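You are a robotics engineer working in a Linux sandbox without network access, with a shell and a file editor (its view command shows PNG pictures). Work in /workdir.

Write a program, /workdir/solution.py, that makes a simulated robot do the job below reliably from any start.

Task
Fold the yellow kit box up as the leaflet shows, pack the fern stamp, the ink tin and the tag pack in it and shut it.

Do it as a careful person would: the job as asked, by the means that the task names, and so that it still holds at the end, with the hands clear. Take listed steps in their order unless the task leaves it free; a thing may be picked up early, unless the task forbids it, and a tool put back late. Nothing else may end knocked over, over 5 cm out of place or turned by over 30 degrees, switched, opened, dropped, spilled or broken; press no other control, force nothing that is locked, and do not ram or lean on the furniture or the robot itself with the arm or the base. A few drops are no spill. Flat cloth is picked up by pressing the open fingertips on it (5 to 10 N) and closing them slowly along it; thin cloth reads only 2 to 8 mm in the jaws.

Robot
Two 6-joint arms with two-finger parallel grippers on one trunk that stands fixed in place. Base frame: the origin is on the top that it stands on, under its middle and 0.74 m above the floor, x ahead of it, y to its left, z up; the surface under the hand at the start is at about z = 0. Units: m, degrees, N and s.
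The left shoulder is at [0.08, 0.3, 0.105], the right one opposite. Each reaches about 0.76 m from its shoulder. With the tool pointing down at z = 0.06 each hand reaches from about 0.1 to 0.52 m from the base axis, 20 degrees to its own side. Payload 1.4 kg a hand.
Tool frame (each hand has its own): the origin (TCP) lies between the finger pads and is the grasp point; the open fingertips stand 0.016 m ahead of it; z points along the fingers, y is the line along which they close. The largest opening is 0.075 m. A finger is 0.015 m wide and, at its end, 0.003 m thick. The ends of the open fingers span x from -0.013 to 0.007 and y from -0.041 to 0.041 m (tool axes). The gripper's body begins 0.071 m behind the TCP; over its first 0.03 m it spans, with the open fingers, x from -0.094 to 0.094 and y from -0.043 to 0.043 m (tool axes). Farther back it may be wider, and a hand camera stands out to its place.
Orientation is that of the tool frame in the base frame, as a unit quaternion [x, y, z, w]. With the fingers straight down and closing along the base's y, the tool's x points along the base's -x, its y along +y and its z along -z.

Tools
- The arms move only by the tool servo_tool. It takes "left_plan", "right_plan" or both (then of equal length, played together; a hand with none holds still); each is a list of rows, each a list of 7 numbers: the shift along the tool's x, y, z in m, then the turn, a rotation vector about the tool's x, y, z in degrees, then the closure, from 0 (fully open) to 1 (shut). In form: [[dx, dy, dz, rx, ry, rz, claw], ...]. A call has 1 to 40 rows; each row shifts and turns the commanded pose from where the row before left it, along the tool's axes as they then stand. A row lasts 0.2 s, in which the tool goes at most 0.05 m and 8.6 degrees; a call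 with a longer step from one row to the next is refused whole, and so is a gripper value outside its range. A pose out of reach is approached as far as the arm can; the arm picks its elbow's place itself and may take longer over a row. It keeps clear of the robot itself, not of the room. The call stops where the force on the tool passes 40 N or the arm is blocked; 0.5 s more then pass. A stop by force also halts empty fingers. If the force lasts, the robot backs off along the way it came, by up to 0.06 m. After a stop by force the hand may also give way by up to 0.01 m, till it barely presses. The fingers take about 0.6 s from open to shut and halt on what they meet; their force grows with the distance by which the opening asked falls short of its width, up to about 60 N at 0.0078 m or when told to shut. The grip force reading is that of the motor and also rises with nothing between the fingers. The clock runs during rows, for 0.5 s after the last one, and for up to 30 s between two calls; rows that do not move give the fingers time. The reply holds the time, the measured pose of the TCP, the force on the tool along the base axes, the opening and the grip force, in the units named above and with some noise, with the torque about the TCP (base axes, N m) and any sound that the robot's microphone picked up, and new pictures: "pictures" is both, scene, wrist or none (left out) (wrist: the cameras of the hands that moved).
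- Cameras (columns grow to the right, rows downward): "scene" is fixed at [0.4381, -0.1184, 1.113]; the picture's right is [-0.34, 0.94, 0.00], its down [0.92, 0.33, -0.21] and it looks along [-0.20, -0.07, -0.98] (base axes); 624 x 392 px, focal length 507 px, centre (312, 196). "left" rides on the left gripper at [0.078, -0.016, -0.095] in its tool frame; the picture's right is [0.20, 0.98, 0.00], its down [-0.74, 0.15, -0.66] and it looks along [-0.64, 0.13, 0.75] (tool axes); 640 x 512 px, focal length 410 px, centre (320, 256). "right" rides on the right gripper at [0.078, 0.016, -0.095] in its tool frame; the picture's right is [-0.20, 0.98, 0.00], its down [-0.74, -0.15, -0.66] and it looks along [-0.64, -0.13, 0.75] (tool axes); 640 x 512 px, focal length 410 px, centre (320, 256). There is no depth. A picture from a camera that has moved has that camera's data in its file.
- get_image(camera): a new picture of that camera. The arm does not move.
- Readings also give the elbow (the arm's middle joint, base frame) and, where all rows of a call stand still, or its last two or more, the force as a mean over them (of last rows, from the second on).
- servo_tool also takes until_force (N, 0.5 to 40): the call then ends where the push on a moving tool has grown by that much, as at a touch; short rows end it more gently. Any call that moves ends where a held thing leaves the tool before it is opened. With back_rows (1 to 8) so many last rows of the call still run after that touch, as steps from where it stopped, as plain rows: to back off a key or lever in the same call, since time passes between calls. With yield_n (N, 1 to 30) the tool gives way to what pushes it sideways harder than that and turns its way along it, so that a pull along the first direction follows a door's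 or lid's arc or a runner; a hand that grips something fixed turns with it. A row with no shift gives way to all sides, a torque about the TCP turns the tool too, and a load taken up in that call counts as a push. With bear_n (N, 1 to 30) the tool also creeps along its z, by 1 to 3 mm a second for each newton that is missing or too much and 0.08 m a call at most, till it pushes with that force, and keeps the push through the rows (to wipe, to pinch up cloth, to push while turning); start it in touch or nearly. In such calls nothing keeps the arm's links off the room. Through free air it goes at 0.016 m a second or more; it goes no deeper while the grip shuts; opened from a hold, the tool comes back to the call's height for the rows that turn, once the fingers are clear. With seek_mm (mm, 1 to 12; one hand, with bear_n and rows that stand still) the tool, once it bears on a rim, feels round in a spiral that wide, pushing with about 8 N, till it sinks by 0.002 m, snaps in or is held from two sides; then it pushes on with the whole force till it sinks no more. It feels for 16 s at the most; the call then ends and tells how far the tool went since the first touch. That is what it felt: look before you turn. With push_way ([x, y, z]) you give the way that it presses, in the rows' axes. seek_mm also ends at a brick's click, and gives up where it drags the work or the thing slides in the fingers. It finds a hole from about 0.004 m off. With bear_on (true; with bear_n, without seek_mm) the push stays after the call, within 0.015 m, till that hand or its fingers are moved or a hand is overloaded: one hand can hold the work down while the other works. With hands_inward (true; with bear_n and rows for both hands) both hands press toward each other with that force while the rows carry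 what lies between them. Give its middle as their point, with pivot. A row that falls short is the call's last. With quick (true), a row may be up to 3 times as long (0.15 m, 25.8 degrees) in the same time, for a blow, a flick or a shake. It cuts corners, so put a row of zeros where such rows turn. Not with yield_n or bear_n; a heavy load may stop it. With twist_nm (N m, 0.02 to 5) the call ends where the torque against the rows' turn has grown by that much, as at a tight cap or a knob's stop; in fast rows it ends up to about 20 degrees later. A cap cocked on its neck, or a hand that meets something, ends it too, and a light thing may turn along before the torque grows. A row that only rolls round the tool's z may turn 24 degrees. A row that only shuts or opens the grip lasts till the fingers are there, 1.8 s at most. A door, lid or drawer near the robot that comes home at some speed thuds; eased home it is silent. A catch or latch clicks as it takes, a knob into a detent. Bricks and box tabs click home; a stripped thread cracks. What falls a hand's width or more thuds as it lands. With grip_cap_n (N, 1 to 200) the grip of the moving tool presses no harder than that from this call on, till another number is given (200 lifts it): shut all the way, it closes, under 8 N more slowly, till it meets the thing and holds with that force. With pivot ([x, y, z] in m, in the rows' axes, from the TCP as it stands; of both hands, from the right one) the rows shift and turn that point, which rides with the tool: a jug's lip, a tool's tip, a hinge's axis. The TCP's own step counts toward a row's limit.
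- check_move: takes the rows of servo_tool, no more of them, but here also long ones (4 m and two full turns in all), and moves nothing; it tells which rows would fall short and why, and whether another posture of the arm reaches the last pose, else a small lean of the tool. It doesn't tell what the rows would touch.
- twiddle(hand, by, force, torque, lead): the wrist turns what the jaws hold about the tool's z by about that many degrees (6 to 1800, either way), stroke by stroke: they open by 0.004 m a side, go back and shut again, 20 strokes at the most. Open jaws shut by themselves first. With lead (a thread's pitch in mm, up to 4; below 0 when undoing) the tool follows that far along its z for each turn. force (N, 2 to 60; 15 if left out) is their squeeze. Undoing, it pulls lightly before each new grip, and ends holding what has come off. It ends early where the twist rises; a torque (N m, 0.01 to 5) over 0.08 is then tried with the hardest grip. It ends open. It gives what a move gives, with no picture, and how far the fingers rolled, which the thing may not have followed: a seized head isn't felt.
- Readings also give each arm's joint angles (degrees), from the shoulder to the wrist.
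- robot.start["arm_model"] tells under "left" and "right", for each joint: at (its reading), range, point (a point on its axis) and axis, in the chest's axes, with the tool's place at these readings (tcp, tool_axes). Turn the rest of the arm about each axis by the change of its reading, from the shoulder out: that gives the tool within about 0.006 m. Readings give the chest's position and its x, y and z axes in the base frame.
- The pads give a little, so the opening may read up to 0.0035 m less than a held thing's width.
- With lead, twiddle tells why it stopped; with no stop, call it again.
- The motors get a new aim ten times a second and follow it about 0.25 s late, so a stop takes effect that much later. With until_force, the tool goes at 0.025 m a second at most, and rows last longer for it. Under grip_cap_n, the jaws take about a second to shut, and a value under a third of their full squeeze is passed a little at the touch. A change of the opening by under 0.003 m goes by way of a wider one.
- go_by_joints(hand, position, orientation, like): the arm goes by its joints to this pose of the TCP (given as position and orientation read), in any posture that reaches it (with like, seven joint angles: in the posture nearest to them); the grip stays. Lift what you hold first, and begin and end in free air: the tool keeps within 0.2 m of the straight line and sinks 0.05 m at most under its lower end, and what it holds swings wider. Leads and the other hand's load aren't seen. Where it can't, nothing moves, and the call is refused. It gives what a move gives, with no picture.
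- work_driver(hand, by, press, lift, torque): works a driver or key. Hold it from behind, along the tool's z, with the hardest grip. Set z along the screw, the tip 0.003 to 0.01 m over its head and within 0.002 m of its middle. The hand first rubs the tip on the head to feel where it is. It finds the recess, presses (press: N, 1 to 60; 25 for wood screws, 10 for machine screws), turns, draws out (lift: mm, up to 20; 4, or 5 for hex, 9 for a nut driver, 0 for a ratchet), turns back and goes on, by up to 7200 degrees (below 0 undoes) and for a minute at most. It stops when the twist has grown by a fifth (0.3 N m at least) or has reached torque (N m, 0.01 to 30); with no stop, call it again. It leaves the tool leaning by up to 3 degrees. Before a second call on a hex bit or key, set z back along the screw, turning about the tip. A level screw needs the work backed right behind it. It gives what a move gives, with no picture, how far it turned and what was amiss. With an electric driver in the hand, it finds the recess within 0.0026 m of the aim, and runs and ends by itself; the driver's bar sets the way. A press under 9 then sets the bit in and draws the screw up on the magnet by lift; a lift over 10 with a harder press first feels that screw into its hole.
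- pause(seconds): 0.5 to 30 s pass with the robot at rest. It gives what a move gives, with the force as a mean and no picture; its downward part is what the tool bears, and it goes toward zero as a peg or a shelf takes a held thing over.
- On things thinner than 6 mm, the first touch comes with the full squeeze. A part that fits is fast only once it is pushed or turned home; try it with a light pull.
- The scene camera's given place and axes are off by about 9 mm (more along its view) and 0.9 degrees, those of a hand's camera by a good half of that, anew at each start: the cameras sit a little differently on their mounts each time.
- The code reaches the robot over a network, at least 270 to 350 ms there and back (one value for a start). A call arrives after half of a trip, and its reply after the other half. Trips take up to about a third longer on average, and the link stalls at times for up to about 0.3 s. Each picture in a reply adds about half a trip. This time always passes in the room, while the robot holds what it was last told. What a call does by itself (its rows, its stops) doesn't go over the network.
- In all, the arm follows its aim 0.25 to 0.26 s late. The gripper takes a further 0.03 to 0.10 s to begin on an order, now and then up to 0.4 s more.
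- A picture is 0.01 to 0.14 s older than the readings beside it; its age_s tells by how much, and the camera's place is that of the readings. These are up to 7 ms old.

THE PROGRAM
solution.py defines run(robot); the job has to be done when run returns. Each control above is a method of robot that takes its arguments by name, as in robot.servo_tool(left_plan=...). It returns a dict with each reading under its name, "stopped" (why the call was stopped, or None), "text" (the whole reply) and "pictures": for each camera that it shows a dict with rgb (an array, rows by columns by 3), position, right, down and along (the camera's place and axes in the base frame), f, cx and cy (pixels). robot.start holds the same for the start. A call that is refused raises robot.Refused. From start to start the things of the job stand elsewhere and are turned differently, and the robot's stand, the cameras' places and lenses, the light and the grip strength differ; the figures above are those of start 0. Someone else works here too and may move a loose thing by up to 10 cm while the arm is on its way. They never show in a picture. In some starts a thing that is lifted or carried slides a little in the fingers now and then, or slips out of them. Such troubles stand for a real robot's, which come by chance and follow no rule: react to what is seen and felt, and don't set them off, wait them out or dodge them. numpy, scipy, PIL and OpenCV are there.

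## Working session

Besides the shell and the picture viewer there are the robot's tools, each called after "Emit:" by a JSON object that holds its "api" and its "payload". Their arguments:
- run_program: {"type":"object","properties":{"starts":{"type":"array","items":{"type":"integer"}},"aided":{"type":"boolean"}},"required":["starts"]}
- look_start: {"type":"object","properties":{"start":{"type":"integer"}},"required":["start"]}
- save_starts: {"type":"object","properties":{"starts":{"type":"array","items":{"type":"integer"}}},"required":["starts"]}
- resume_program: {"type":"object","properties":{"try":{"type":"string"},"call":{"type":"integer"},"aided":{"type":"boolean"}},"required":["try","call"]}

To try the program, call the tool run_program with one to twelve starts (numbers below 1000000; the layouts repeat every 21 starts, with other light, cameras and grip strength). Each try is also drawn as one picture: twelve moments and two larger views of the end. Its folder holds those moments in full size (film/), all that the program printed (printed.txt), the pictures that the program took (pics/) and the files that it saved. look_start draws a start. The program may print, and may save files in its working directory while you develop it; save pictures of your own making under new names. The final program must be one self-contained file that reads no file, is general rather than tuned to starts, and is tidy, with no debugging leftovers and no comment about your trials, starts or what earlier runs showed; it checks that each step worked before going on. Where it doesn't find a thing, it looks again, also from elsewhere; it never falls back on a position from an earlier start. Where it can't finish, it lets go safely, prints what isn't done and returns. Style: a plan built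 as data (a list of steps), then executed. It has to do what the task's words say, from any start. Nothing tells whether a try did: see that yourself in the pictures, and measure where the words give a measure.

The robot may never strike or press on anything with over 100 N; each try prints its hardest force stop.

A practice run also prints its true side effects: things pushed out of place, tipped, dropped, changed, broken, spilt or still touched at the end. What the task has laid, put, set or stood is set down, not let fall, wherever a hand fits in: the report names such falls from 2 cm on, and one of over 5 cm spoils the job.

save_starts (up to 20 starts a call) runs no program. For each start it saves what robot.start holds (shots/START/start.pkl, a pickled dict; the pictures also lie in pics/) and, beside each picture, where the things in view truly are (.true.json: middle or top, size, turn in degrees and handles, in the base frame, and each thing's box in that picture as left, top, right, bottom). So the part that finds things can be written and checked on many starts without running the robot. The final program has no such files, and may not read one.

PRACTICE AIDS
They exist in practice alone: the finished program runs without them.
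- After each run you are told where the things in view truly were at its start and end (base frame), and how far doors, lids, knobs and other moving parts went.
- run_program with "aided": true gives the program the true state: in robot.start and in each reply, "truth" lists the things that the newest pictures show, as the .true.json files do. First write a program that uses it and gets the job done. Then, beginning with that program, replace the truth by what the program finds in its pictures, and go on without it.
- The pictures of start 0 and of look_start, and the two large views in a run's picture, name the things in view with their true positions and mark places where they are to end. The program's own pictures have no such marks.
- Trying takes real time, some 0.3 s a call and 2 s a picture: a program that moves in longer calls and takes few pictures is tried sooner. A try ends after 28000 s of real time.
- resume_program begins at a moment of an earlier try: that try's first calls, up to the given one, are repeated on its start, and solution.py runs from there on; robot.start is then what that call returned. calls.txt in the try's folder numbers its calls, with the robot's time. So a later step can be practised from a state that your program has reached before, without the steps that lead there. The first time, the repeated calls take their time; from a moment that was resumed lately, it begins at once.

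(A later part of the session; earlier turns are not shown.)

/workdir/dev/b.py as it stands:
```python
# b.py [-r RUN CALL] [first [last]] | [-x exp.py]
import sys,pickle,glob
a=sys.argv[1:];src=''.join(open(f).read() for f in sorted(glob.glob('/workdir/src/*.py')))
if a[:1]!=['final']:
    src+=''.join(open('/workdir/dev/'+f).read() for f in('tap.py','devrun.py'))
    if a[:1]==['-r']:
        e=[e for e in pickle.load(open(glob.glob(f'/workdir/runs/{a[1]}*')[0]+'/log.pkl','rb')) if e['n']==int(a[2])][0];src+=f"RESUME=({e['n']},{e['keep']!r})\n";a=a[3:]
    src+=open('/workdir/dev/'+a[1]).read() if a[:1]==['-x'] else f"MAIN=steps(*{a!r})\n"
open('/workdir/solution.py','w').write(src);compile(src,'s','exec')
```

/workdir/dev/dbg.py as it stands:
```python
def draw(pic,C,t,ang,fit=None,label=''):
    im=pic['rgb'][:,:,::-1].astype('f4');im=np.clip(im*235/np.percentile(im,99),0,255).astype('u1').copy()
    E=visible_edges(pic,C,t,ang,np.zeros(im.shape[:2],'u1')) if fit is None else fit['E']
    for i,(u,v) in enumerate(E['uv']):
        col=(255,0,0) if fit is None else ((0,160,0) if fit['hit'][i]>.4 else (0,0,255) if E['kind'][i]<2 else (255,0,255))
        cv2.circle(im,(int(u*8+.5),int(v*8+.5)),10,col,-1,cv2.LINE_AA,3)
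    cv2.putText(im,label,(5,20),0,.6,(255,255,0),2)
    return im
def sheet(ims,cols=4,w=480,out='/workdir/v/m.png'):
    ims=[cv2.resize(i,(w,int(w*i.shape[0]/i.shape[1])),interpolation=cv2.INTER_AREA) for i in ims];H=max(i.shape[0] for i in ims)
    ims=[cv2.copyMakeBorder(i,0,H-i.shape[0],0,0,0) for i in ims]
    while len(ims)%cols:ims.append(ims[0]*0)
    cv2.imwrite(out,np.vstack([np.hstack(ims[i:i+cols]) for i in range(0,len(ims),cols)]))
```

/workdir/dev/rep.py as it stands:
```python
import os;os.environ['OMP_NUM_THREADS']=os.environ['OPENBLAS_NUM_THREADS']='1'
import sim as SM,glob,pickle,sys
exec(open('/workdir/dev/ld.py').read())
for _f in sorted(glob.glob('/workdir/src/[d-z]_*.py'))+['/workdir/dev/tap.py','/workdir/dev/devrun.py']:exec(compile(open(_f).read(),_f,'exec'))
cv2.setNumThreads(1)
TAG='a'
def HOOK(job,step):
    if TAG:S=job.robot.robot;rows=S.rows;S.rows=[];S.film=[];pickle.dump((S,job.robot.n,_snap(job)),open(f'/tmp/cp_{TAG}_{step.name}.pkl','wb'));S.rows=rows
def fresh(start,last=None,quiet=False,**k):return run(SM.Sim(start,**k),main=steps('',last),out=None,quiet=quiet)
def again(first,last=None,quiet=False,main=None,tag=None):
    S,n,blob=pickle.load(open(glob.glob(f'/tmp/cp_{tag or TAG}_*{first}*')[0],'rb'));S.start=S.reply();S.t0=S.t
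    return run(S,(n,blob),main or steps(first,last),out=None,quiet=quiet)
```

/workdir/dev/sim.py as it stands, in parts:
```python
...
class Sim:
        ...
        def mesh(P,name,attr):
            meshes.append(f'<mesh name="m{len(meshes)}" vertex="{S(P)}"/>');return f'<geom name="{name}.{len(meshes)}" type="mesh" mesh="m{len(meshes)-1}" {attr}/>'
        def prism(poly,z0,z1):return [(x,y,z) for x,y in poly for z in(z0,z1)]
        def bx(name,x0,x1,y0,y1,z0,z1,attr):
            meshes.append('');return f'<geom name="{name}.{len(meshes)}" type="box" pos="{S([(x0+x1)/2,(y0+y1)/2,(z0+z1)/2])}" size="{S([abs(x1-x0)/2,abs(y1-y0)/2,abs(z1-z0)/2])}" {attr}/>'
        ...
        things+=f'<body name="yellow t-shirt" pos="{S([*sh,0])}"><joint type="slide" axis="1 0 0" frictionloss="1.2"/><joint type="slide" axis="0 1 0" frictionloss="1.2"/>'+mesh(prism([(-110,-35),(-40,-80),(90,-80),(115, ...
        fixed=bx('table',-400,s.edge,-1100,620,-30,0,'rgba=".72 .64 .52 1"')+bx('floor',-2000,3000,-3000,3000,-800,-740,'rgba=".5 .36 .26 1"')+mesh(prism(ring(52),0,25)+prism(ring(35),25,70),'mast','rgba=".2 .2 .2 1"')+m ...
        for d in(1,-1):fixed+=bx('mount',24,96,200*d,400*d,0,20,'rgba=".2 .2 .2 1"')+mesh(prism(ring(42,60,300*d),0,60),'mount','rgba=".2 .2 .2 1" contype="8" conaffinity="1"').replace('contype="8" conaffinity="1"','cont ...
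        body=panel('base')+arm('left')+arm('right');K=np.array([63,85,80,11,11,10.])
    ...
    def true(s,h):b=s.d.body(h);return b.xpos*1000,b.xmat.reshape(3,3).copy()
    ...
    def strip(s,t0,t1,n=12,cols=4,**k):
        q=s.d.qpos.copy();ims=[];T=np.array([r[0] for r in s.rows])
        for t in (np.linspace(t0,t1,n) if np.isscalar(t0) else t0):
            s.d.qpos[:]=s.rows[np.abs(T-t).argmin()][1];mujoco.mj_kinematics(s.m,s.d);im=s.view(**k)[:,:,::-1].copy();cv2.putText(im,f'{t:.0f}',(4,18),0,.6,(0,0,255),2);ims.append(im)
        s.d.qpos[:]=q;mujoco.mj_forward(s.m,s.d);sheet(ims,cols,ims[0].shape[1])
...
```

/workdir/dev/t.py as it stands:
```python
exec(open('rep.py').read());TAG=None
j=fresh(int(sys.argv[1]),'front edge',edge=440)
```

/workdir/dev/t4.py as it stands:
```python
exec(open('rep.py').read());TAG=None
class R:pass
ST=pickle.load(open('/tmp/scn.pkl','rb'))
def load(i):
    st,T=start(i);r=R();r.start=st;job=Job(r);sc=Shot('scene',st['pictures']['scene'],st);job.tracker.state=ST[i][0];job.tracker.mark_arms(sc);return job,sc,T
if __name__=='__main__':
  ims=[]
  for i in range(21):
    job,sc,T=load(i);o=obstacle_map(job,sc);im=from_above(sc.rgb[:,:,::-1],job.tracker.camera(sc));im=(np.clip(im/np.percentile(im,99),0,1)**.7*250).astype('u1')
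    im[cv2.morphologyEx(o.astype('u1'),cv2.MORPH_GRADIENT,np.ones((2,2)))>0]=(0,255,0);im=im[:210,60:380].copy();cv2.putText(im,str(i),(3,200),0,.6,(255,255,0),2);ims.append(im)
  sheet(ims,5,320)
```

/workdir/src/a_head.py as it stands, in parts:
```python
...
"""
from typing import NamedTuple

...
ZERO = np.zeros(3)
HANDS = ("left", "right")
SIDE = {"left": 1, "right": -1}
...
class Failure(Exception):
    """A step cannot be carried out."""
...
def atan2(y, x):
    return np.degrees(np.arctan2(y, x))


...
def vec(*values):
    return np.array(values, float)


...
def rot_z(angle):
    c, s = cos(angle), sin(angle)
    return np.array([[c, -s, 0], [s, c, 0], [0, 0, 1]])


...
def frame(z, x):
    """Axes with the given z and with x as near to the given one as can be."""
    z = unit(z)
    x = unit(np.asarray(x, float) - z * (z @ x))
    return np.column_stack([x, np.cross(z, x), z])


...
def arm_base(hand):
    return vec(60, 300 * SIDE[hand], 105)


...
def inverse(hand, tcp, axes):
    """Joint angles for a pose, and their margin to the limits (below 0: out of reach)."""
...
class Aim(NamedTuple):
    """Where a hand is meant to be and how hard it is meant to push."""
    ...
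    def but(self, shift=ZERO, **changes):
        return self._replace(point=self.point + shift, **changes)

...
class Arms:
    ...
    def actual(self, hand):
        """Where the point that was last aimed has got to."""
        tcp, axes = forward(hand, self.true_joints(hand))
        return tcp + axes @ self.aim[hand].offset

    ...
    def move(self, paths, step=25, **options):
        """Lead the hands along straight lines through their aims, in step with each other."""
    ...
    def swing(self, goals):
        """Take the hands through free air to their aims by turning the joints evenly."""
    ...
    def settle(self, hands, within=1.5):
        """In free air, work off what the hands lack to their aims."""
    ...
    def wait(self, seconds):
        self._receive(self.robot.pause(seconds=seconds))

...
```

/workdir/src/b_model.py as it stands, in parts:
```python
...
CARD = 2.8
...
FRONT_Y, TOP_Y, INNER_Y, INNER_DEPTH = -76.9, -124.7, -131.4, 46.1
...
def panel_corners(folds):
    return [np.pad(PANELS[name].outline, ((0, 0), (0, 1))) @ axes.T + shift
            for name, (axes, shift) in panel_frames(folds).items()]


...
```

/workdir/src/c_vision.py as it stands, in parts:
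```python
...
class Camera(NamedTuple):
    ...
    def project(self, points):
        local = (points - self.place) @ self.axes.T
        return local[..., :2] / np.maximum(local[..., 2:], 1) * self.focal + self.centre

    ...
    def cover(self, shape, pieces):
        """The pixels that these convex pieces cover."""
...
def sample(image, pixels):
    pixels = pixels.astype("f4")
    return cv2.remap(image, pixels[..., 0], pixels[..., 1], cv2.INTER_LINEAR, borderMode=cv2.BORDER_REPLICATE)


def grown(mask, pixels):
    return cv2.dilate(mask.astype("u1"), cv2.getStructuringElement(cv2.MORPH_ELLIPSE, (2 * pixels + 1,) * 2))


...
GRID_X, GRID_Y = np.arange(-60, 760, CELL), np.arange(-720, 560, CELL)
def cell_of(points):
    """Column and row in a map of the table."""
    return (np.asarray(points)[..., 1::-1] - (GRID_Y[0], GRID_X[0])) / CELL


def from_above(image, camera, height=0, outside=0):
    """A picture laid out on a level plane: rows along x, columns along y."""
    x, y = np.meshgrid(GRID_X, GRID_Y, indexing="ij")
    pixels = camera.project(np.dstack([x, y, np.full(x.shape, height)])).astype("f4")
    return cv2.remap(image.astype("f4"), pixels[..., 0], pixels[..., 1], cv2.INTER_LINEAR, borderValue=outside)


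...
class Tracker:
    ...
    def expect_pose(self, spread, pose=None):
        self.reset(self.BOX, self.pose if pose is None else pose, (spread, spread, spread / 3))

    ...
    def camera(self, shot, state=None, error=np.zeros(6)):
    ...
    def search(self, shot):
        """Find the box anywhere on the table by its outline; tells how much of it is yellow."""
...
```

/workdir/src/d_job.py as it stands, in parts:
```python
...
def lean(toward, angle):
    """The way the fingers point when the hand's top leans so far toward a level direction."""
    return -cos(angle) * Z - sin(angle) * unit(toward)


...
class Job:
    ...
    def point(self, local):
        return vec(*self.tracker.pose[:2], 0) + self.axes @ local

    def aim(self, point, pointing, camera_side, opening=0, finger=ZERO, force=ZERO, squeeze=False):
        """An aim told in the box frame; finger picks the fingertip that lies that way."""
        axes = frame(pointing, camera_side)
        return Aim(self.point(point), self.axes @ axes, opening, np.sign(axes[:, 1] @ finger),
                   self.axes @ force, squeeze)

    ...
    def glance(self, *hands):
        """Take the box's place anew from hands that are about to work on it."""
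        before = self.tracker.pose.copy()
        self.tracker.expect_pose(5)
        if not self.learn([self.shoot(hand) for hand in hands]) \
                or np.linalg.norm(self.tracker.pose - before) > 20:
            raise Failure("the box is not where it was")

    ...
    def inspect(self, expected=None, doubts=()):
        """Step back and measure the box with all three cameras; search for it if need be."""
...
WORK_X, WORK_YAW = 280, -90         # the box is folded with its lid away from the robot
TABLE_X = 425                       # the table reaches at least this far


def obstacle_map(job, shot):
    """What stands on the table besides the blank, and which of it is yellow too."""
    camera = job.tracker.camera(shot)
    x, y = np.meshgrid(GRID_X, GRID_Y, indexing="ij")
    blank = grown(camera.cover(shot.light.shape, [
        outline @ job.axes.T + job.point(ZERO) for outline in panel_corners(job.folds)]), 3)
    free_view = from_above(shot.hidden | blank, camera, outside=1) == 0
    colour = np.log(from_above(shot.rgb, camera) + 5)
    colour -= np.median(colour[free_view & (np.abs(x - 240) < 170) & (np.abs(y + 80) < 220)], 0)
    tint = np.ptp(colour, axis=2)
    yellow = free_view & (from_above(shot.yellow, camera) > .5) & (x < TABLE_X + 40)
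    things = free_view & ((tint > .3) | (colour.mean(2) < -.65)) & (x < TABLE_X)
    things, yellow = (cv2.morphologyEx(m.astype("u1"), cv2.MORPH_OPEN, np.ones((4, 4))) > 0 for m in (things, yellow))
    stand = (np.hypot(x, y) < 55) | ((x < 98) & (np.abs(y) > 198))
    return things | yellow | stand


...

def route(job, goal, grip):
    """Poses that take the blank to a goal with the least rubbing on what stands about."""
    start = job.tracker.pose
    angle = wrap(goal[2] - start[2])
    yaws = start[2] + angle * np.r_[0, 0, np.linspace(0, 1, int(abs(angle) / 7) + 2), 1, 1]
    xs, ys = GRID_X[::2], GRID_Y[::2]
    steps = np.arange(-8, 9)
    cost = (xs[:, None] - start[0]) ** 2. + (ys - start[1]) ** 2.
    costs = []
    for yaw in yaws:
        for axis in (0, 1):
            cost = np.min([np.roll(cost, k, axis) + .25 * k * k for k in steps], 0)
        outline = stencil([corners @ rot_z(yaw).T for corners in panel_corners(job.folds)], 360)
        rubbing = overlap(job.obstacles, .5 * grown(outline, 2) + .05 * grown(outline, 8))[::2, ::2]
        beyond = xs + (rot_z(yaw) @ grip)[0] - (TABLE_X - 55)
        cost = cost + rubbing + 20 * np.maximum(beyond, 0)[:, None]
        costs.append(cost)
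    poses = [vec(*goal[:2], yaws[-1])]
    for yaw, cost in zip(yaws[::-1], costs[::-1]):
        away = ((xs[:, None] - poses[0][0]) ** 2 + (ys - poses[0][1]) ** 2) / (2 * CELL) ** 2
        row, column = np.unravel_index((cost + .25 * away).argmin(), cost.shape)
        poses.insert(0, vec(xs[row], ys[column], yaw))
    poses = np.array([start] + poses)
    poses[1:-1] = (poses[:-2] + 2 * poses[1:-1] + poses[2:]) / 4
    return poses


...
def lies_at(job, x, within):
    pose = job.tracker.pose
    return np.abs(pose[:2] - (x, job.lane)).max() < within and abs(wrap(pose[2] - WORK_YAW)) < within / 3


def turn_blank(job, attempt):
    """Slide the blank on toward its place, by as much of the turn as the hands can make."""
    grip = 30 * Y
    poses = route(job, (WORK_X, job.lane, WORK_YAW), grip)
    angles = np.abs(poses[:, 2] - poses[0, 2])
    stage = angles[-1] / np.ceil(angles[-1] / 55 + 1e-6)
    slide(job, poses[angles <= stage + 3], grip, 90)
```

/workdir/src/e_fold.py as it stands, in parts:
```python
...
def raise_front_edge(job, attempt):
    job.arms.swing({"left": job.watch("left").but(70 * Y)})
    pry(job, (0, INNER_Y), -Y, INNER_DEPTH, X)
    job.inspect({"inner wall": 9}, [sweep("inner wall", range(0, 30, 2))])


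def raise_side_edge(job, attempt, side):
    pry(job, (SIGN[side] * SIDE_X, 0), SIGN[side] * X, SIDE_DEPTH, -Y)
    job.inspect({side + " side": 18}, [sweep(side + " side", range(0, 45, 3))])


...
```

View /workdir/v/m.png

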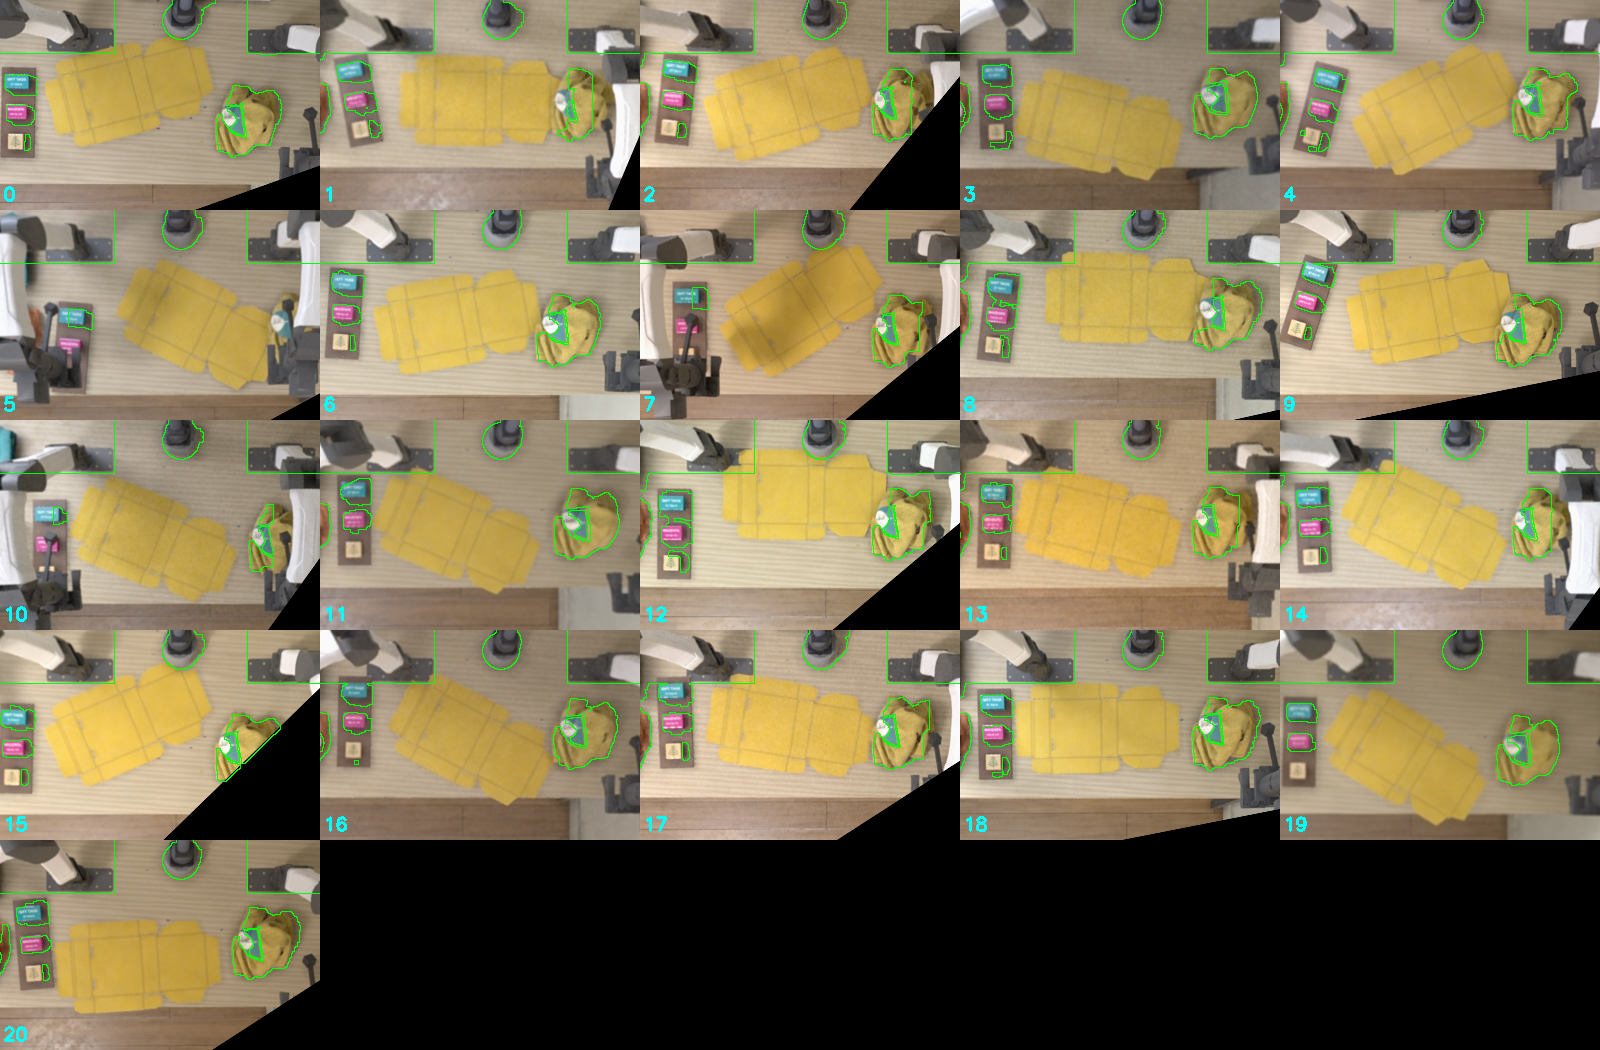

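```bash
cd /workdir/dev && cat > t5.py <<'EOF'
__name__='x';exec(open('t4.py').read());np.set_printoptions(precision=2)
for i in range(21):
    job,sc,T=load(i);cam=job.tracker.camera(sc);L=np.log(sc.rgb+5)
    def at(P):return np.median(sample(L,cam.project(np.array(P,float))[None])[0],0)
    x, y = np.meshgrid(GRID_X, GRID_Y, indexing="ij");col=from_above(L,cam);ok=(from_above(sc.hidden,cam,outside=1)==0)&(from_above(sc.yellow,cam)<.3)&(abs(x-240)<170)&(abs(y+80)<220);t=np.median(col[ok],0)
    o=f'{i} table {np.exp(t).round()}'
    if 'goods board' in T:
        b=T['goods board'];c=np.array(b['centre'])*1000;o+=f" board {at([c+rot_z(b['yaw'])@(u,v,3) for u in(-30,-15,0,15) for v in(-125,-45,48,125)])-t}"
    for n in('fern stamp','ink tin','tag pack'):
        if n in T:b=T[n];c=np.array(b['centre'])*1000;o+=f" {n[:3]} {at([c+rot_z(b['yaw'])@(u,v,9) for u in(-16,0,16) for v in(-15,15)])-t}"
    print(o,'floor',at([(600,v,0) for v in range(-300,50,20)])-t)
EOF
python3 t5.py
```

```text
0 table [101.  90.  73.] board [-0.47 -0.56 -0.47] fer [0.4  0.36 0.29] ink [ 0.25 -0.77  0.27] tag [-0.97  0.12  0.48] floor [-0.19 -0.31 -0.33]
1 table [111.  99.  81.] board [-0.49 -0.54 -0.42] fer [0.19 0.15 0.11] ink [ 0.07 -0.62  0.09] tag [-0.72  0.    0.32] floor [-0.13 -0.16 -0.04]
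2 table [132. 112.  88.] board [-0.4  -0.53 -0.48] fer [0.36 0.32 0.25] ink [ 0.32 -0.53  0.34] tag [-0.9   0.13  0.46] floor [-0.12 -0.12  0.02]
3 table [93. 83. 69.] board [-0.54 -0.64 -0.58] fer [0.28 0.23 0.17] ink [ 0.19 -0.67  0.18] tag [-0.84  0.02  0.35] floor [-0.41 -0.53 -0.64]
4 table [111.  96.  80.] board [-0.41 -0.5  -0.38] fer [0.2  0.14 0.06] ink [ 0.2  -0.6   0.19] tag [-0.69  0.12  0.43] floor [-0.34 -0.43 -0.43]
5 table [114. 103.  87.] board [-0.45 -0.51 -0.4 ] fer [-1.85 -1.77 -1.59] ink [ 0.27 -0.3   0.34] tag [-0.57  0.15  0.46] floor [-0.21 -0.29 -0.28]
6 table [100.  91.  75.] board [-0.54 -0.62 -0.49] fer [0.34 0.28 0.2 ] ink [ 0.13 -0.7   0.13] tag [-0.68  0.04  0.36] floor [-0.23 -0.35 -0.37]
7 table [112.  92.  71.] board [-0.57 -0.65 -0.54] fer [-1.29 -1.18 -0.94] ink [-0.4  -0.96 -0.38] tag [-1.05 -0.06  0.26] floor [ 0.   -0.04  0.04]
8 table [124. 112.  92.] board [-0.58 -0.69 -0.61] fer [0.24 0.16 0.07] ink [ 0.06 -0.84  0.02] tag [-1.19 -0.15  0.16] floor [-0.3 -0.4 -0.4]
9 table [85. 74. 59.] board [-0.39 -0.47 -0.39] fer [0.5  0.42 0.32] ink [ 0.35 -0.56  0.34] tag [-0.49  0.19  0.53] floor [-0.26 -0.38 -0.46]
10 table [109.  97.  81.] board [-0.21 -0.27 -0.16] fer [-0.59 -0.48 -0.27] ink [ 0.07 -0.42  0.18] tag [-0.39  0.34  0.64] floor [-0.17 -0.21 -0.13]
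11 table [128. 112.  89.] board [-0.55 -0.64 -0.54] fer [0.34 0.3  0.25] ink [ 0.17 -0.55  0.18] tag [-0.89 -0.06  0.26] floor [-0.35 -0.48 -0.54]
12 table [119. 110.  88.] board [-0.6  -0.69 -0.61] fer [0.24 0.18 0.07] ink [ 0.02 -0.91 -0.02] tag [-1.24 -0.15  0.15] floor [-0.15 -0.19 -0.1 ]
13 table [106.  87.  64.] board [-0.52 -0.61 -0.53] fer [0.35 0.3  0.23] ink [ 0.14 -0.58  0.15] tag [-0.87 -0.04  0.27] floor [-0.05 -0.16 -0.15]
14 table [98. 89. 75.] board [-0.46 -0.54 -0.43] fer [0.35 0.3  0.24] ink [ 0.12 -0.73  0.11] tag [-0.95  0.01  0.32] floor [0.02 0.01 0.16]
15 table [103.  89.  69.] board [-0.5  -0.58 -0.47] fer [0.31 0.26 0.2 ] ink [ 0.09 -0.82  0.09] tag [-0.98 -0.01  0.32] floor [-0.11 -0.17 -0.13]
16 table [136. 115.  90.] board [-0.51 -0.61 -0.55] fer [0.41 0.37 0.3 ] ink [ 0.23 -0.66  0.22] tag [-0.94  0.01  0.33] floor [-0.22 -0.35 -0.41]
17 table [120. 103.  83.] board [-0.49 -0.58 -0.49] fer [0.31 0.26 0.13] ink [ 0.13 -0.77  0.1 ] tag [-0.91 -0.03  0.28] floor [-0.1  -0.12 -0.02]
18 table [104.  92.  74.] board [-0.45 -0.53 -0.44] fer [0.33 0.28 0.22] ink [ 0.28 -0.56  0.33] tag [-0.69  0.18  0.54] floor [-0.24 -0.35 -0.41]
19 table [92. 79. 60.] board [-0.4  -0.5  -0.42] fer [0.48 0.45 0.45] ink [ 0.3  -0.41  0.34] tag [-0.6   0.18  0.52] floor [-0.21 -0.33 -0.36]
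20 table [95. 80. 60.] board [-0.46 -0.52 -0.42] fer [0.38 0.33 0.28] ink [ 0.16 -0.75  0.19] tag [-1.07  0.02  0.38] floor [-0.24 -0.32 -0.3 ]
```

```bash
cd /workdir && cat > dev/ed.py <<'EOF'
# helpers for editing the sources
import re,glob
def _f(key):return glob.glob(f'/workdir/src/{key}_*.py')[0]
def rep(key,old,new):
    s=open(_f(key)).read();assert s.count(old)==1,(s.count(old),old);open(_f(key),'w').write(s.replace(old,new))
def fn(key,name,new):
    "replace a top-level def"
    s=open(_f(key)).read();m=re.search(rf'^def {name}\(.*?(?=^\S|\Z)',s[s.index(f'\ndef {name}(')+1:].replace(f'def {name}(',f'def {name}(',1),re.S|re.M);old=m.group(0)
    tail=old[len(old.rstrip('\n')):];open(_f(key),'w').write(s.replace(old,new.strip('\n')+tail if new.strip() else ''))
EOF
python3 - <<'EOF'
exec(open('dev/ed.py').read())
fn('d','obstacle_map','''
def obstacle_map(job, shot):
    """What stands on the table besides the blank."""
    camera = job.tracker.camera(shot)
    x, y = np.meshgrid(GRID_X, GRID_Y, indexing="ij")
    blank = grown(camera.cover(shot.light.shape, [
        outline @ job.axes.T + job.point(ZERO) for outline in panel_corners(job.folds)]), 2)
    free_view = from_above(shot.hidden | blank, camera, outside=1) == 0
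    colour = np.log(from_above(shot.rgb, camera) + 5)
    colour -= np.median(colour[free_view & (np.abs(x - 240) < 170) & (np.abs(y + 80) < 220)], 0)
    things = ((np.ptp(colour, axis=2) > .3) | (colour.mean(2) < -.36)) & (x < TABLE_X)
    things |= (from_above(shot.yellow, camera) > .5) & (x < TABLE_X + 40)
    things = cv2.morphologyEx((things & free_view).astype("u1"), cv2.MORPH_OPEN, np.ones((4, 4)))
    return cv2.morphologyEx(things, cv2.MORPH_CLOSE, np.ones((15, 15))) > 0
''')
rep('d','''.5 * grown(outline, 2) + .05 * grown(outline, 8))[::2, ::2]
        beyond = xs + (rot_z(yaw) @ grip)[0] - (TABLE_X - 55)''','''sum(grown(outline, cells) / cells for cells in (2, 5, 9)))[::2, ::2]
        beyond = xs + (rot_z(yaw) @ BLANK_MIDDLE)[0] - (TABLE_X - 45)''')
rep('d','def route(job, goal, grip):','def route(job, goal):')
rep('d','''TABLE_X = 425                       # the table reaches at least this far
''','''TABLE_X = 425                       # the table reaches at least this far
BLANK_MIDDLE = 55 * Y
''')
fn('d','slide','''
def press_spots(job, poses):
    """For each hand a spot on the card, far apart and fit to be pressed for as many poses as can be."""
    spots = [(vec(sign * x, y, CARD), merit) for sign in (1, -1) for x, y, merit in (
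        (113, -105, 60), (113, 103, 60), (101, 215, 50), (124, 0, 10), (0, -165, 20), (70, 100, 20), (70, -100, 20))]
    crowded = grown(job.obstacles, 15).astype("f4")
    tracks = [np.array([vec(x, y, 0) + rot_z(yaw) @ spot for x, y, yaw in poses]) for spot, _ in spots]
    fit = [(track[:, 0] > 125) & (track[:, 0] < TABLE_X - 12) & (sample(crowded, cell_of(track)[None])[0] < .5)
           for track in tracks]
    options = []
    for left, right in permutations(range(len(spots)), 2):
        gaps = tracks[left] - tracks[right]
        span = np.linalg.norm(gaps[0])
        count = np.cumprod(fit[left] & fit[right] & (gaps[:, 1] > 130) & (span > 220)).sum()
        options.append((25 * count + min(span, 300) + spots[left][1] + spots[right][1] if count > 2 else 0,
                        count, left, right))
    merit, count, left, right = max(options)
    if not merit:
        raise Failure("there is no room to put two fingers on the flat box")
    return {"left": tracks[left][:count], "right": tracks[right][:count]}


def slide(job, tracks):
    """Press two fingertips on the card and slide it along with them."""
    arms, press = job.arms, 9
    paths = {}
    for hand, points in tracks.items():
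        axes = frame(-Z, rot_z(-40 * SIDE[hand]) @ -X)
        ways = np.gradient(points, axis=0)
        drags = .55 * ways / (np.linalg.norm(ways, axis=1)[:, None] + .3)
        paths[hand] = [Aim(points[0], axes), Aim(points[0], axes, force=-press * Z)] + [
            Aim(point, axes, force=press * (drag - Z)) for point, drag in zip(points, drags)]
    arms.swing({hand: path[0].but(90 * Z) for hand, path in paths.items()})
    arms.move({hand: path[0].but(20 * Z) for hand, path in paths.items()})
    arms.settle(HANDS, 3)
    job.glance(*HANDS)
    arms.move(paths, step=12)
    for _ in range(2):
        lags = {hand: (path[-1].point - arms.actual(hand)) * (1, 1, 0) for hand, path in paths.items()}
        if max(map(np.linalg.norm, lags.values())) > 3:
            arms.move({hand: arms.aim[hand].but(lag.clip(-15, 15)) for hand, lag in lags.items()}, step=8)
    arms.move({hand: [path[-1].but(force=-press * Z), path[-1].but(8 * Z, force=ZERO),
                      path[-1].but(90 * Z, force=ZERO)] for hand, path in paths.items()})
''')
fn('d','turn_blank','''
def turn_blank(job, attempt):
    """Slide the blank on toward its place, as far as the fingers can follow it."""
    poses = route(job, (WORK_X, job.lane, WORK_YAW))
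    tracks = press_spots(job, poses)
    slide(job, tracks)
    job.tracker.expect_pose(12, poses[len(tracks["left"]) - 1])
    job.inspect()
''')
rep('a','from typing import NamedTuple','from itertools import permutations\nfrom typing import NamedTuple')
fn('e','pry','''
def pry(job, crease, out, depth, camera_side, rock=29):
    """Raise a flat panel's edge: pinch from its parent to beyond the edge, and rock the hand."""
    arms, hand, press = job.arms, "right", 26
    wide, tight = depth + 23, depth + 3

    def rocked(angle, inset, opening, press=0, height=0):
        heel = vec(*crease, CARD + height) - out * inset
        return job.aim(heel, lean(-out, angle), camera_side, opening, -out, -press * Z)

    arms.swing({hand: rocked(-2, 15, wide, height=60)})
    job.glance(hand)
    arms.move({hand: rocked(-2, 15, wide, height=12)})
    arms.settle([hand])
    arms.move({hand: [rocked(-2, 15, wide), rocked(-5, 13, wide, press)]}, step=10, grip_cap_n=200)
    arms.move({hand: [rocked(-5, 4, tight, press)] + [rocked(a, 4, tight, press) for a in np.linspace(-5, -2, 5)]})
    arms.move({hand: [rocked(a, 4 + a / 7, tight, press) for a in np.linspace(3, rock, 6)]}, step=8)
    arms.wait(3)
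    arms.move({hand: [rocked(rock, 8, tight, 6), rocked(rock - 6, 8, tight + 12, height=3),
                      rocked(rock - 12, 8, tight + 12, height=30), rocked(0, 8, tight + 12, height=70)]}, step=15)
''')
rep('e','pry(job, (0, INNER_Y), -Y, INNER_DEPTH, X)','pry(job, (0, TOP_Y), -Y, TOP_Y - INNER_Y + INNER_DEPTH - 2, X, 32)')
rep('e','''{side + " side": 18}''','''{side + " side": 16}''')
EOF
cd dev; cat > t5.py <<'EOF'
__name__='x';exec(open('t4.py').read())
ims=[]
for i in range(21):
    job,sc,T=load(i);o=job.obstacles=obstacle_map(job,sc);im=from_above(sc.rgb[:,:,::-1],job.tracker.camera(sc));im=(np.clip(im/np.percentile(im,99),0,1)**.7*250).astype('u1')
    blocked = job.obstacles[(GRID_X > 150) & (GRID_X < TABLE_X)].sum(0) > 3
    job.lane = np.clip(GRID_Y[blocked & (GRID_Y > 30)].min(initial=400) - 235, -115, -80)
    im[cv2.morphologyEx(o.astype('u1'),cv2.MORPH_GRADIENT,np.ones((2,2)))>0]=(0,255,0);s=''
    for k in range(4):
        if lies_at(job,WORK_X,12):break
        poses=route(job,(WORK_X,job.lane,WORK_YAW));tr=press_spots(job,poses);n=len(tr['left']);s+=f' {n}/{len(poses)}'
        for c in[(65,307),(-65,307),(122,246),(-122,246),(80,-178),(-80,-178),(130,-130),(-130,-130)]:cv2.polylines(im,[cell_of([vec(x,y,0)+rot_z(a)@(*c,0) for x,y,a in poses[:n]]).astype('i4')],False,(255,0,0))
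        for h,t in tr.items():
            cv2.polylines(im,[cell_of(t).astype('i4')],False,(0,0,255),2)
            s+=f" {h[0]}{min(inverse(h,Aim(p,frame(-Z, rot_z(-40 * SIDE[h]) @ -X)).tcp,frame(-Z, rot_z(-40 * SIDE[h]) @ -X))[1] for p in t):.0f}"
        job.tracker.expect_pose(1,poses[n-1])
    print(i,job.lane,s)
    im=im[:210,60:380].copy();cv2.putText(im,str(i),(3,200),0,.6,(255,255,0),2);ims.append(im)
sheet(ims[:20],5,320)
EOF
python3 t5.py
```

```text
0 -115  22/22 l-21 r32
1 -80  20/20 l14 r33
2 -80  19/23 l15 r33 8/8 l15 r36
3 -80  18/18 l14 r32
4 -80  5/24 l19 r37 13/23 l20 r36 14/14 l16 r35
5 -80  17/17 l18 r34
6 -115  22/22 l-2 r30
7 -80  20/25 l1 r30 9/9 l15 r35
8 -80  20/20 l2 r33
9 -115  4/22 l-45 r26 18/22 l-9 r31 8/8 l-6 r32
10 -80  17/17 l17 r34
11 -80  17/17 l15 r34
12 -91  3/20 l-1 r26 20/20 l0 r32
13 -80  18/18 l14 r33
14 -80  17/17 l15 r34
15 -115  18/24 l-7 r29 10/10 l6 r32
16 -80  16/16 l16 r35
17 -80  19/19 l16 r34
18 -80  20/20 l1 r31
19 -115  16/16 l-2 r32
20 -80  11/21 l21 r34 14/14 l16 r35
```

View /workdir/v/m.png

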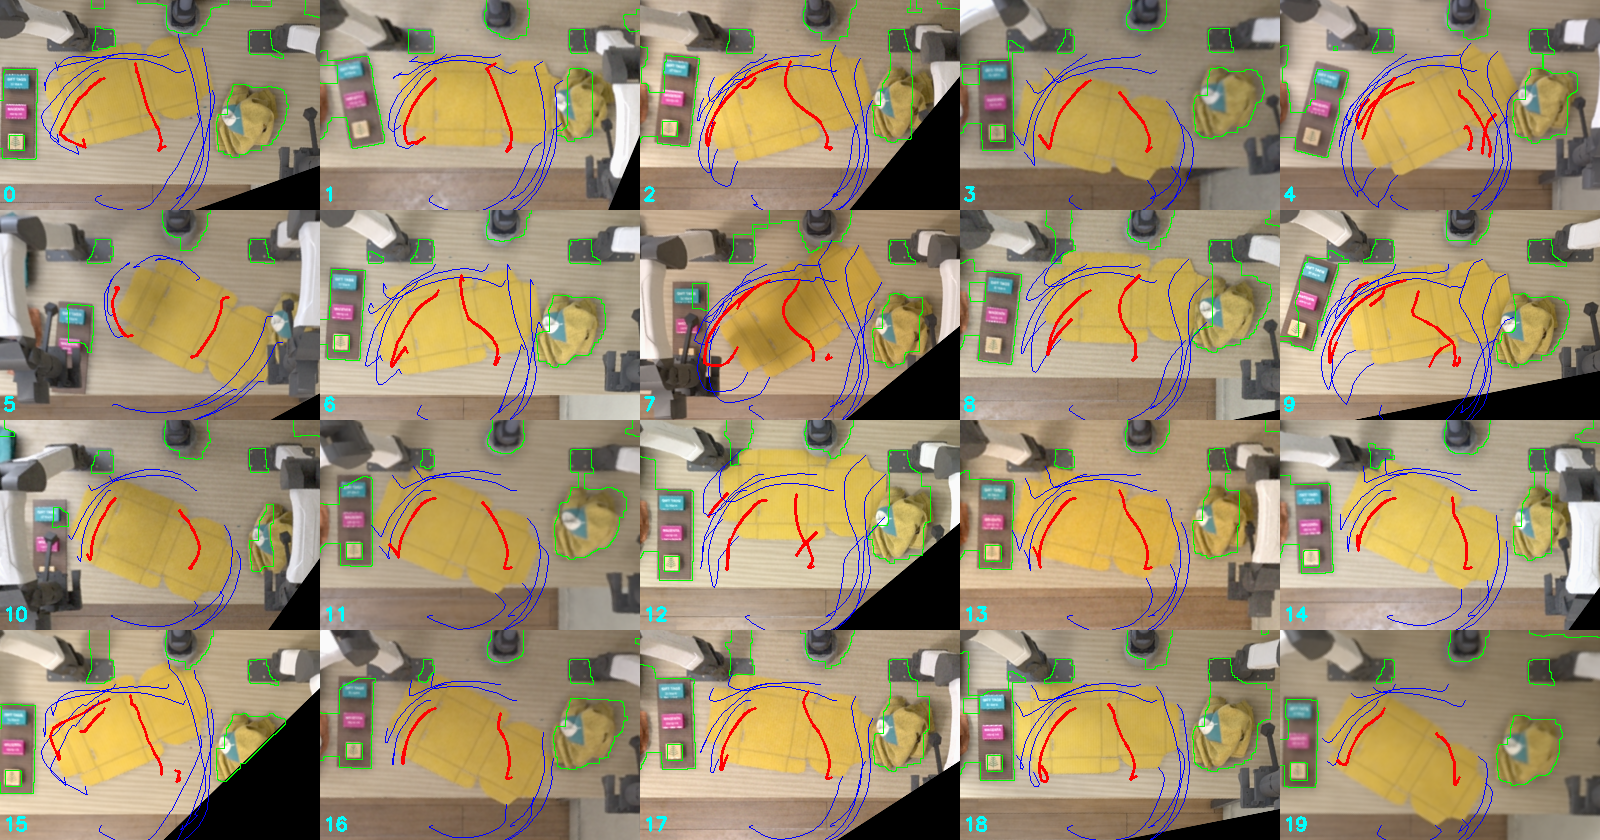

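```bash
cd /workdir && python3 - <<'EOF'
exec(open('dev/ed.py').read())
rep('d','''        axes = frame(-Z, rot_z(-40 * SIDE[hand]) @ -X)
''','''        back = (arm_base(hand) - points.mean(0)) * (1, 1, 0)
        axes = frame(lean(back, 10), back)
''')
s=open('dev/sim.py').read()
s=s.replace("mesh(prism(ring(52),0,25)+prism(ring(35),25,70),'mast'","mesh(prism(ring(50),4,25)+prism(ring(35),25,70),'mast'").replace("bx('mount',24,96,200*d,400*d,0,20,","bx('mount',24,96,200*d,400*d,4,20,")
open('dev/sim.py','w').write(s)
EOF
cd dev; (timeout 280 python3 t.py 9 > /tmp/a.txt &  timeout 280 python3 t.py 7 >/tmp/b.txt; wait); cat /tmp/a.txt /tmp/b.txt; cd ..; python3 dev/b.py
```

```text
== @0 find the flat box
#1 find_blank t1 lF3,-1,4 w75 rF0,-2,-1 w75  {'board-mount': 2809} 
== @21 turn it to face the robot
#26 slide t51 lF-9,6,7 w-0 rF9,-4,9 w-0  box=281,-109,1,-59,0  
#27 slide t54 lF6,-8,11 w-0 rF2,-6,8 w-0  box=257,-69,1,-73,0  
#40 slide t73 lF-9,5,8 w-0 rF-8,-1,6 w-0  box=280,-81,1,-87,0  
#43 slide t77 lF-5,5,-4 w-0 rF1,4,-2 w-0  L=-2  
== @48 raise the front edge
#55 pry t92 rF-4,-6,25 w56  box=274,-81,1,-88,0 IW=2 WT=2  
#56 pry t96 rF-7,-4,24 w54  box=272,-81,1,-88,0 IW=25 WT=20  
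#58 pry t102 rF3,3,1 w66  box=280,-81,2,-88,0 IW=10 WT=7  
   @63 see3 0.97 1.1,-0.1,-0.1 IW~8
== @63 end t=106.1
== @0 find the flat box
   @3 see1 0.96 -6.4,1.7,-0.3
   @10 see3 0.97 -0.8,-3.0,-0.2
== @21 turn it to face the robot
#26 slide t48 lF-7,11,7 w-0 rF12,-1,10 w-0  box=239,-139,2,14,0 {'LF-shirt': 2} 
#39 slide t69 lF-8,-3,10 w-0 rF12,0,8 w-0  box=296,-129,1,1,0 t-shirt=398,257,0,0,0 {'LF-shirt': 3} 
#40 slide t74 lF12,-8,12 w-0 rF8,0,10 w-0  box=252,-83,1,-31,0 t-shirt=429,274,0,0,0  
   @46 see3 0.04 27.9,3.5,-59.1
#51 slide t94 lF-8,1,8 w-0 rF8,0,9 w-0  box=295,-92,1,-83,0 L=-2  
#52 slide t96 lF6,-8,10 w-0 rF1,-5,7 w-0  box=279,-74,1,-84,0  
#53 slide t97 lF-3,2,10 w-0 rF-1,-2,7 w-0  box=277,-73,1,-83,0  
#65 slide t114 lF-9,8,7 w-0 rF-3,5,6 w-0  box=281,-82,1,-89,0  
#67 slide t116 lF5,-3,10 w-0 rF-2,-6,9 w-0  box=283,-83,1,-89,0  
== @73 raise the front edge
#79 pry t133 rF-4,-5,26 w56  box=277,-82,1,-89,0 IW=2 WT=2  
#80 pry t136 rF-6,-3,24 w54  IW=26 WT=20  
#81 pry t140  box=275,-83,1,-89,0  
#82 pry t142 rF2,5,1 w66  box=282,-82,2,-89,0 IW=11 WT=6  
   @87 see3 0.97 1.3,-0.3,-0.0 IW~8
== @87 end t=146.3
```

```bash
cd /workdir/dev && sed -i "s|bx('mount',24,96,200\*d,400\*d,4,20,|bx('mount',24,92,200*d,370*d,7,20,|" sim.py && cat > t.py <<'EOF'
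exec(open('rep.py').read());TAG='s'+sys.argv[1]
_slide=slide
def slide(job,tracks):
    S=job.robot.robot;k=len(S.rows);_slide(job,tracks);q=S.d.qpos.copy();print('tracks',{h:(t[0,:2],t[-1,:2],len(t)) for h,t in tracks.items()})
    for t,p in S.rows[k::4]:
        S.d.qpos[:]=p;SM.mujoco.mj_kinematics(S.m,S.d);b=S.d.body('base');B=b.xmat.reshape(3,3);o=b.xpos*1000;tp={h:S.true(h)[0]+S.true(h)[1][:,2]*16 for h in HANDS}
        if tp['left'][2]<6:print(f'{t:.1f}',o[:2],f'{atan2(B[1,0],B[0,0]):.0f}',*[f"{tp[h][:2]} in box {((tp[h]-o)@B)}" for h in HANDS])
    S.d.qpos[:]=q;SM.mujoco.mj_forward(S.m,S.d)
j=fresh(int(sys.argv[1]),'turn',edge=440,quiet=True) if len(sys.argv)<3 else again('turn','turn',quiet=True)
print(j.robot.T['t-shirt'],j.robot.robot.p0)
cv2.imwrite('/workdir/v/m.png',cv2.resize(j.obstacles.astype('u1')*255,None,fx=2,fy=2))
EOF
python3 t.py 7
```

```text
== @0 find the flat box
   @3 see1 0.96 -6.4,1.7,-0.3
== @21 turn it to face the robot
tracks {'left': (array([305.9,  38.3]), array([322.4, -14.3]), 7), 'right': (array([ 224.3, -257.8]), array([ 143. , -263.7]), 7)}
43.5 [ 264.2 -109. ] 32 [304.2  37.7] in box [111.7 103.2   2.3] [ 221.9 -258.2] in box [-115.  -104.1    2.2]
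44.3 [ 281.1 -118.1] 33 [320.9  27.7] in box [112.2 101.2   2.2] [ 242.9 -268.5] in box [-113.4 -105.9    2.5]
45.1 [ 291.1 -126.3] 32 [333.3  18.1] in box [112.7  99.7   2.3] [ 252.2 -276.9] in box [-113.2 -106.7    2.2]
45.9 [ 290.5 -130.7] 31 [336.8  11.6] in box [112.9  98.3   2.4] [ 248.  -281.2] in box [-113.8 -107.2    2.3]
46.7 [ 266.8 -131.4] 25 [325.7   5.4] in box [112.   98.1   2.3] [ 205.2 -275.2] in box [-117.5 -103.4    2. ]
47.5 [ 245.4 -135.3] 19 [318.1  -7. ] in box [111.   97.1   2.4] [ 164.5 -270. ] in box [-120.8 -100.4    2.1]
49.1 [ 233.8 -141.6] 13 [321.3 -23.3] in box [111.5  96.    2.5] [ 134.2 -264.7] in box [-124.4  -97.9    1.9]
51.5 [ 233.4 -142. ] 13 [321.6 -23.7] in box [111.8  96.2   2.5] [ 133.3 -264.6] in box [-124.4  -97.9    1.9]
tracks {'left': (array([144.6, -59.5]), array([380., -10.]), 22), 'right': (array([ 325.9, -223. ]), array([ 180., -150.]), 22)}
62.4 [ 233.8 -141.2] 13 [143.7 -58.6] in box [-69.5 100.6   2.3] [ 323.7 -223.5] in box [  69.2 -100.3    2.3]
63.2 [ 231.4 -138. ] 13 [140.9 -54.7] in box [-69.8 101.4   2.3] [ 320.  -218.6] in box [ 68.4 -98.3   2.4]
64.0 [ 230.3 -136.8] 13 [139.1 -51.7] in box [-70.2 103.2   2.4] [ 318.  -216.7] in box [ 67.9 -97.3   2.4]
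64.8 [ 234.7 -141.9] 11 [153.5 -51.9] in box [-62.9 103.6   2.4] [ 319.3 -232.4] in box [  66.2 -104.7    2.4]
65.6 [ 253.4 -147.6] 10 [195.8 -48.9] in box [-40.2 107.    2.4] [ 341.2 -249.7] in box [  69.4 -115.4    2.5]
66.4 [ 278.4 -148.5] 10 [241.4 -42.5] in box [-17.1 111.    2.3] [ 371.2 -252.3] in box [  72.3 -118.9    2.3]
67.2 [ 302. -146.] 11 [282.1 -32.9] in box [  2.2 114.8   2.3] [ 397.4 -250.6] in box [  73.6 -121.     2.6]
68.0 [ 309.4 -144.6] 11 [296.3 -28.7] in box [  9.7 116.3   2.3] [ 404.8 -249.5] in box [  73.3 -121.4    2.7]
68.8 [ 310.  -140.8] 9 [313.2 -19.5] in box [ 22.1 119.3   2. ] [ 398.9 -249.2] in box [  71.  -121.     2.5]
69.6 [ 297.5 -130.6] 2 [328.9  -6. ] in box [ 35.  123.6   2.1] [ 353.4 -246.9] in box [  52.5 -117.9    2.3]
71.2 [ 289.8 -116.1] -9 [357.9   2.2] in box [ 49.2 127.3   2.1] [ 308.9 -234.5] in box [  37.2 -114.     2.1]
72.0 [ 280.5 -102.4] -18 [375.2   3.1] in box [ 57.8 129.5   2.2] [ 272.3 -216.1] in box [  27.  -110.8    2.4]
72.8 [274.8 -94.7] -24 [385.4  -3. ] in box [ 62.7 129.2   2.2] [ 236.5 -191.9] in box [   5.3 -104.4    2.4]
73.6 [269.  -93.4] -29 [389. -14.] in box [ 66.2 127.8   2.1] [ 208.8 -173.6] in box [-13.6 -99.4   2.5]
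74.4 [266.3 -92.8] -30 [387.8 -16.1] in box [ 66.3 127.5   2.1] [ 202.1 -169.5] in box [-16.8 -98.6   2.5]
75.2 [254.2 -83.9] -32 [377.3  -9.4] in box [ 65.1 128.3   2.1] [ 179.4 -152. ] in box [-27.4 -97.4   2.4]
78.5 [251.8 -82.2] -32 [374.7  -7.6] in box [ 64.7 128.4   2.1] [ 176.7 -150.4] in box [-27.6 -97.6   2.3]
   @48 see3 0.04 28.2,2.3,-58.0
tracks {'left': (array([211. ,  64.8]), array([383.,  33.]), 16), 'right': (array([ 293.1, -231.2]), array([ 175., -193.]), 16)}
90.0 [252.  -82.3] -32 [210.7  66.1] in box [-113.6  104.     2.1] [ 290.8 -231.6] in box [ 112.  -106.     2.2]
90.8 [267.6 -95.4] -31 [228.1  49.8] in box [-109.5  103.2    2.5] [ 309.7 -245.8] in box [ 114.6 -106.3    2.3]
91.6 [ 296.9 -116.5] -31 [263.3  21.7] in box [-99.5 101.7   2.5] [ 347.3 -271.9] in box [ 122.7 -107.8    2.3]
92.4 [ 319.3 -122.9] -31 [289.5  15. ] in box [-97.  102.5   2.3] [ 370.5 -279.9] in box [ 125.2 -107.6    2.2]
93.2 [ 325.8 -119.2] -34 [304.5  20.7] in box [-96.3 103.6   2.3] [ 368.2 -277.8] in box [ 124.3 -107.3    2.3]
94.0 [ 324.6 -112.6] -43 [326.8  30.4] in box [-96.1 106.    2.3] [ 339.  -274.9] in box [ 121.4 -108.6    2.3]
94.8 [ 317.6 -105.3] -55 [351.1  35.8] in box [-96.1 108.7   2.3] [ 293.7 -264.7] in box [ 116.6 -111.2    2.1]
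95.6 [310.5 -96.1] -66 [371.9  37. ] in box [-96.6 110.3   2.4] [ 250.  -242.9] in box [ 109.4 -115.2    2.4]
96.4 [301.9 -90.6] -78 [391.   27.5] in box [-96.8 111.9   2.4] [ 207.1 -216.8] in box [ 103.5 -119.1    2.4]
98.0 [293.5 -88. ] -84 [395.5  19.6] in box [-96.6 112.5   2.4] [ 184.3 -201.8] in box [ 101.9 -120.4    2.1]
98.8 [285.4 -82.3] -84 [386.6  26.1] in box [-97.1 111.9   2.3] [ 176.1 -196.2] in box [ 101.8 -120.7    2.1]
102.1 [276.6 -73.7] -83 [375.   37.2] in box [-97.9 111.3   2. ] [ 169.3 -189.7] in box [ 101.9 -120.7    2. ]
tracks {'left': (array([365.9,  51.3]), array([383.,  33.]), 9), 'right': (array([ 187.6, -198.7]), array([ 175., -193.]), 9)}
113.3 [276.7 -73.8] -83 [363.   51.6] in box [-113.8  101.2    2.2] [ 185.1 -199.7] in box [ 113.6 -106.5    2.1]
114.1 [276.5 -74.5] -83 [362.7  50.8] in box [-113.7  101.1    2.2] [ 184.9 -200.6] in box [ 113.6 -106.6    2. ]
114.9 [274.9 -77.3] -83 [362.4  47.1] in box [-113.6  101.1    2.2] [ 181.4 -202.9] in box [ 114.1 -107.2    2.1]
115.7 [275.5 -77.6] -89 [376.8  36.6] in box [-112.2  103.4    2.2] [ 169.4 -192.7] in box [ 113.1 -108.3    2.1]
116.5 [281.5 -80.6] -89 [382.3  34. ] in box [-112.   103.7    2.3] [ 176.5 -196.7] in box [ 113.3 -107.9    2.2]
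119.8 [283.3 -81.4] -89 [384.2  33.1] in box [-112.   103.7    2.3] [ 178.4 -197.3] in box [ 113.3 -107.7    2.2]
== @75 end t=124.5
[423.5 277.1   0.    0.    0. ] {'goods board': array([ 0.3, -0.4,  0. ]), 'yellow t-shirt': array([0.3, 0.2, 0. ])}
```

```bash
cd /workdir && python3 - <<'EOF'
exec(open('dev/ed.py').read())
fn('d','slide','''
def slide(job, tracks):
    """Press two fingertips on the card and slide it along with them."""
    arms, press = job.arms, 7
    paths = {}
    for hand, points in tracks.items():
        back = (arm_base(hand) - points.mean(0)) * (1, 1, 0)
        ways = np.diff(points, axis=0, prepend=points[:1])
        drags = .45 * ways / (np.linalg.norm(ways, axis=1)[:, None] + .5)
        paths[hand] = [Aim(point, frame(lean(back, 10), back), force=press * (drag - Z))
                       for point, drag in zip(points, drags)]
    arms.swing({hand: path[0].but(90 * Z, force=ZERO) for hand, path in paths.items()})
    arms.move({hand: path[0].but(20 * Z, force=ZERO) for hand, path in paths.items()})
    arms.settle(HANDS, 3)
    job.glance(*HANDS)
    arms.move({hand: [path[0].but(force=ZERO), path[0]] for hand, path in paths.items()}, step=12)
    leads = dict.fromkeys(HANDS, ZERO)
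    for first in range(1, len(paths["left"]), 3):
        legs = {hand: path[first:first + 3] for hand, path in paths.items()}
        arms.move({hand: [aim.but(leads[hand]) for aim in leg] for hand, leg in legs.items()}, step=10)
        leads = {hand: (.5 * leads[hand] + .6 * (leg[-1].point - arms.actual(hand)) * (1, 1, 0)).clip(-15, 15)
                 for hand, leg in legs.items()}
    ends = {hand: arms.aim[hand]._replace(point=arms.actual(hand)) for hand in HANDS}
    arms.move({hand: [end.but(force=-press * Z), end.but(8 * Z, force=ZERO), end.but(90 * Z, force=ZERO)]
               for hand, end in ends.items()})
''')
EOF
python3 dev/b.py '' turn
```

```text
(no output)
```

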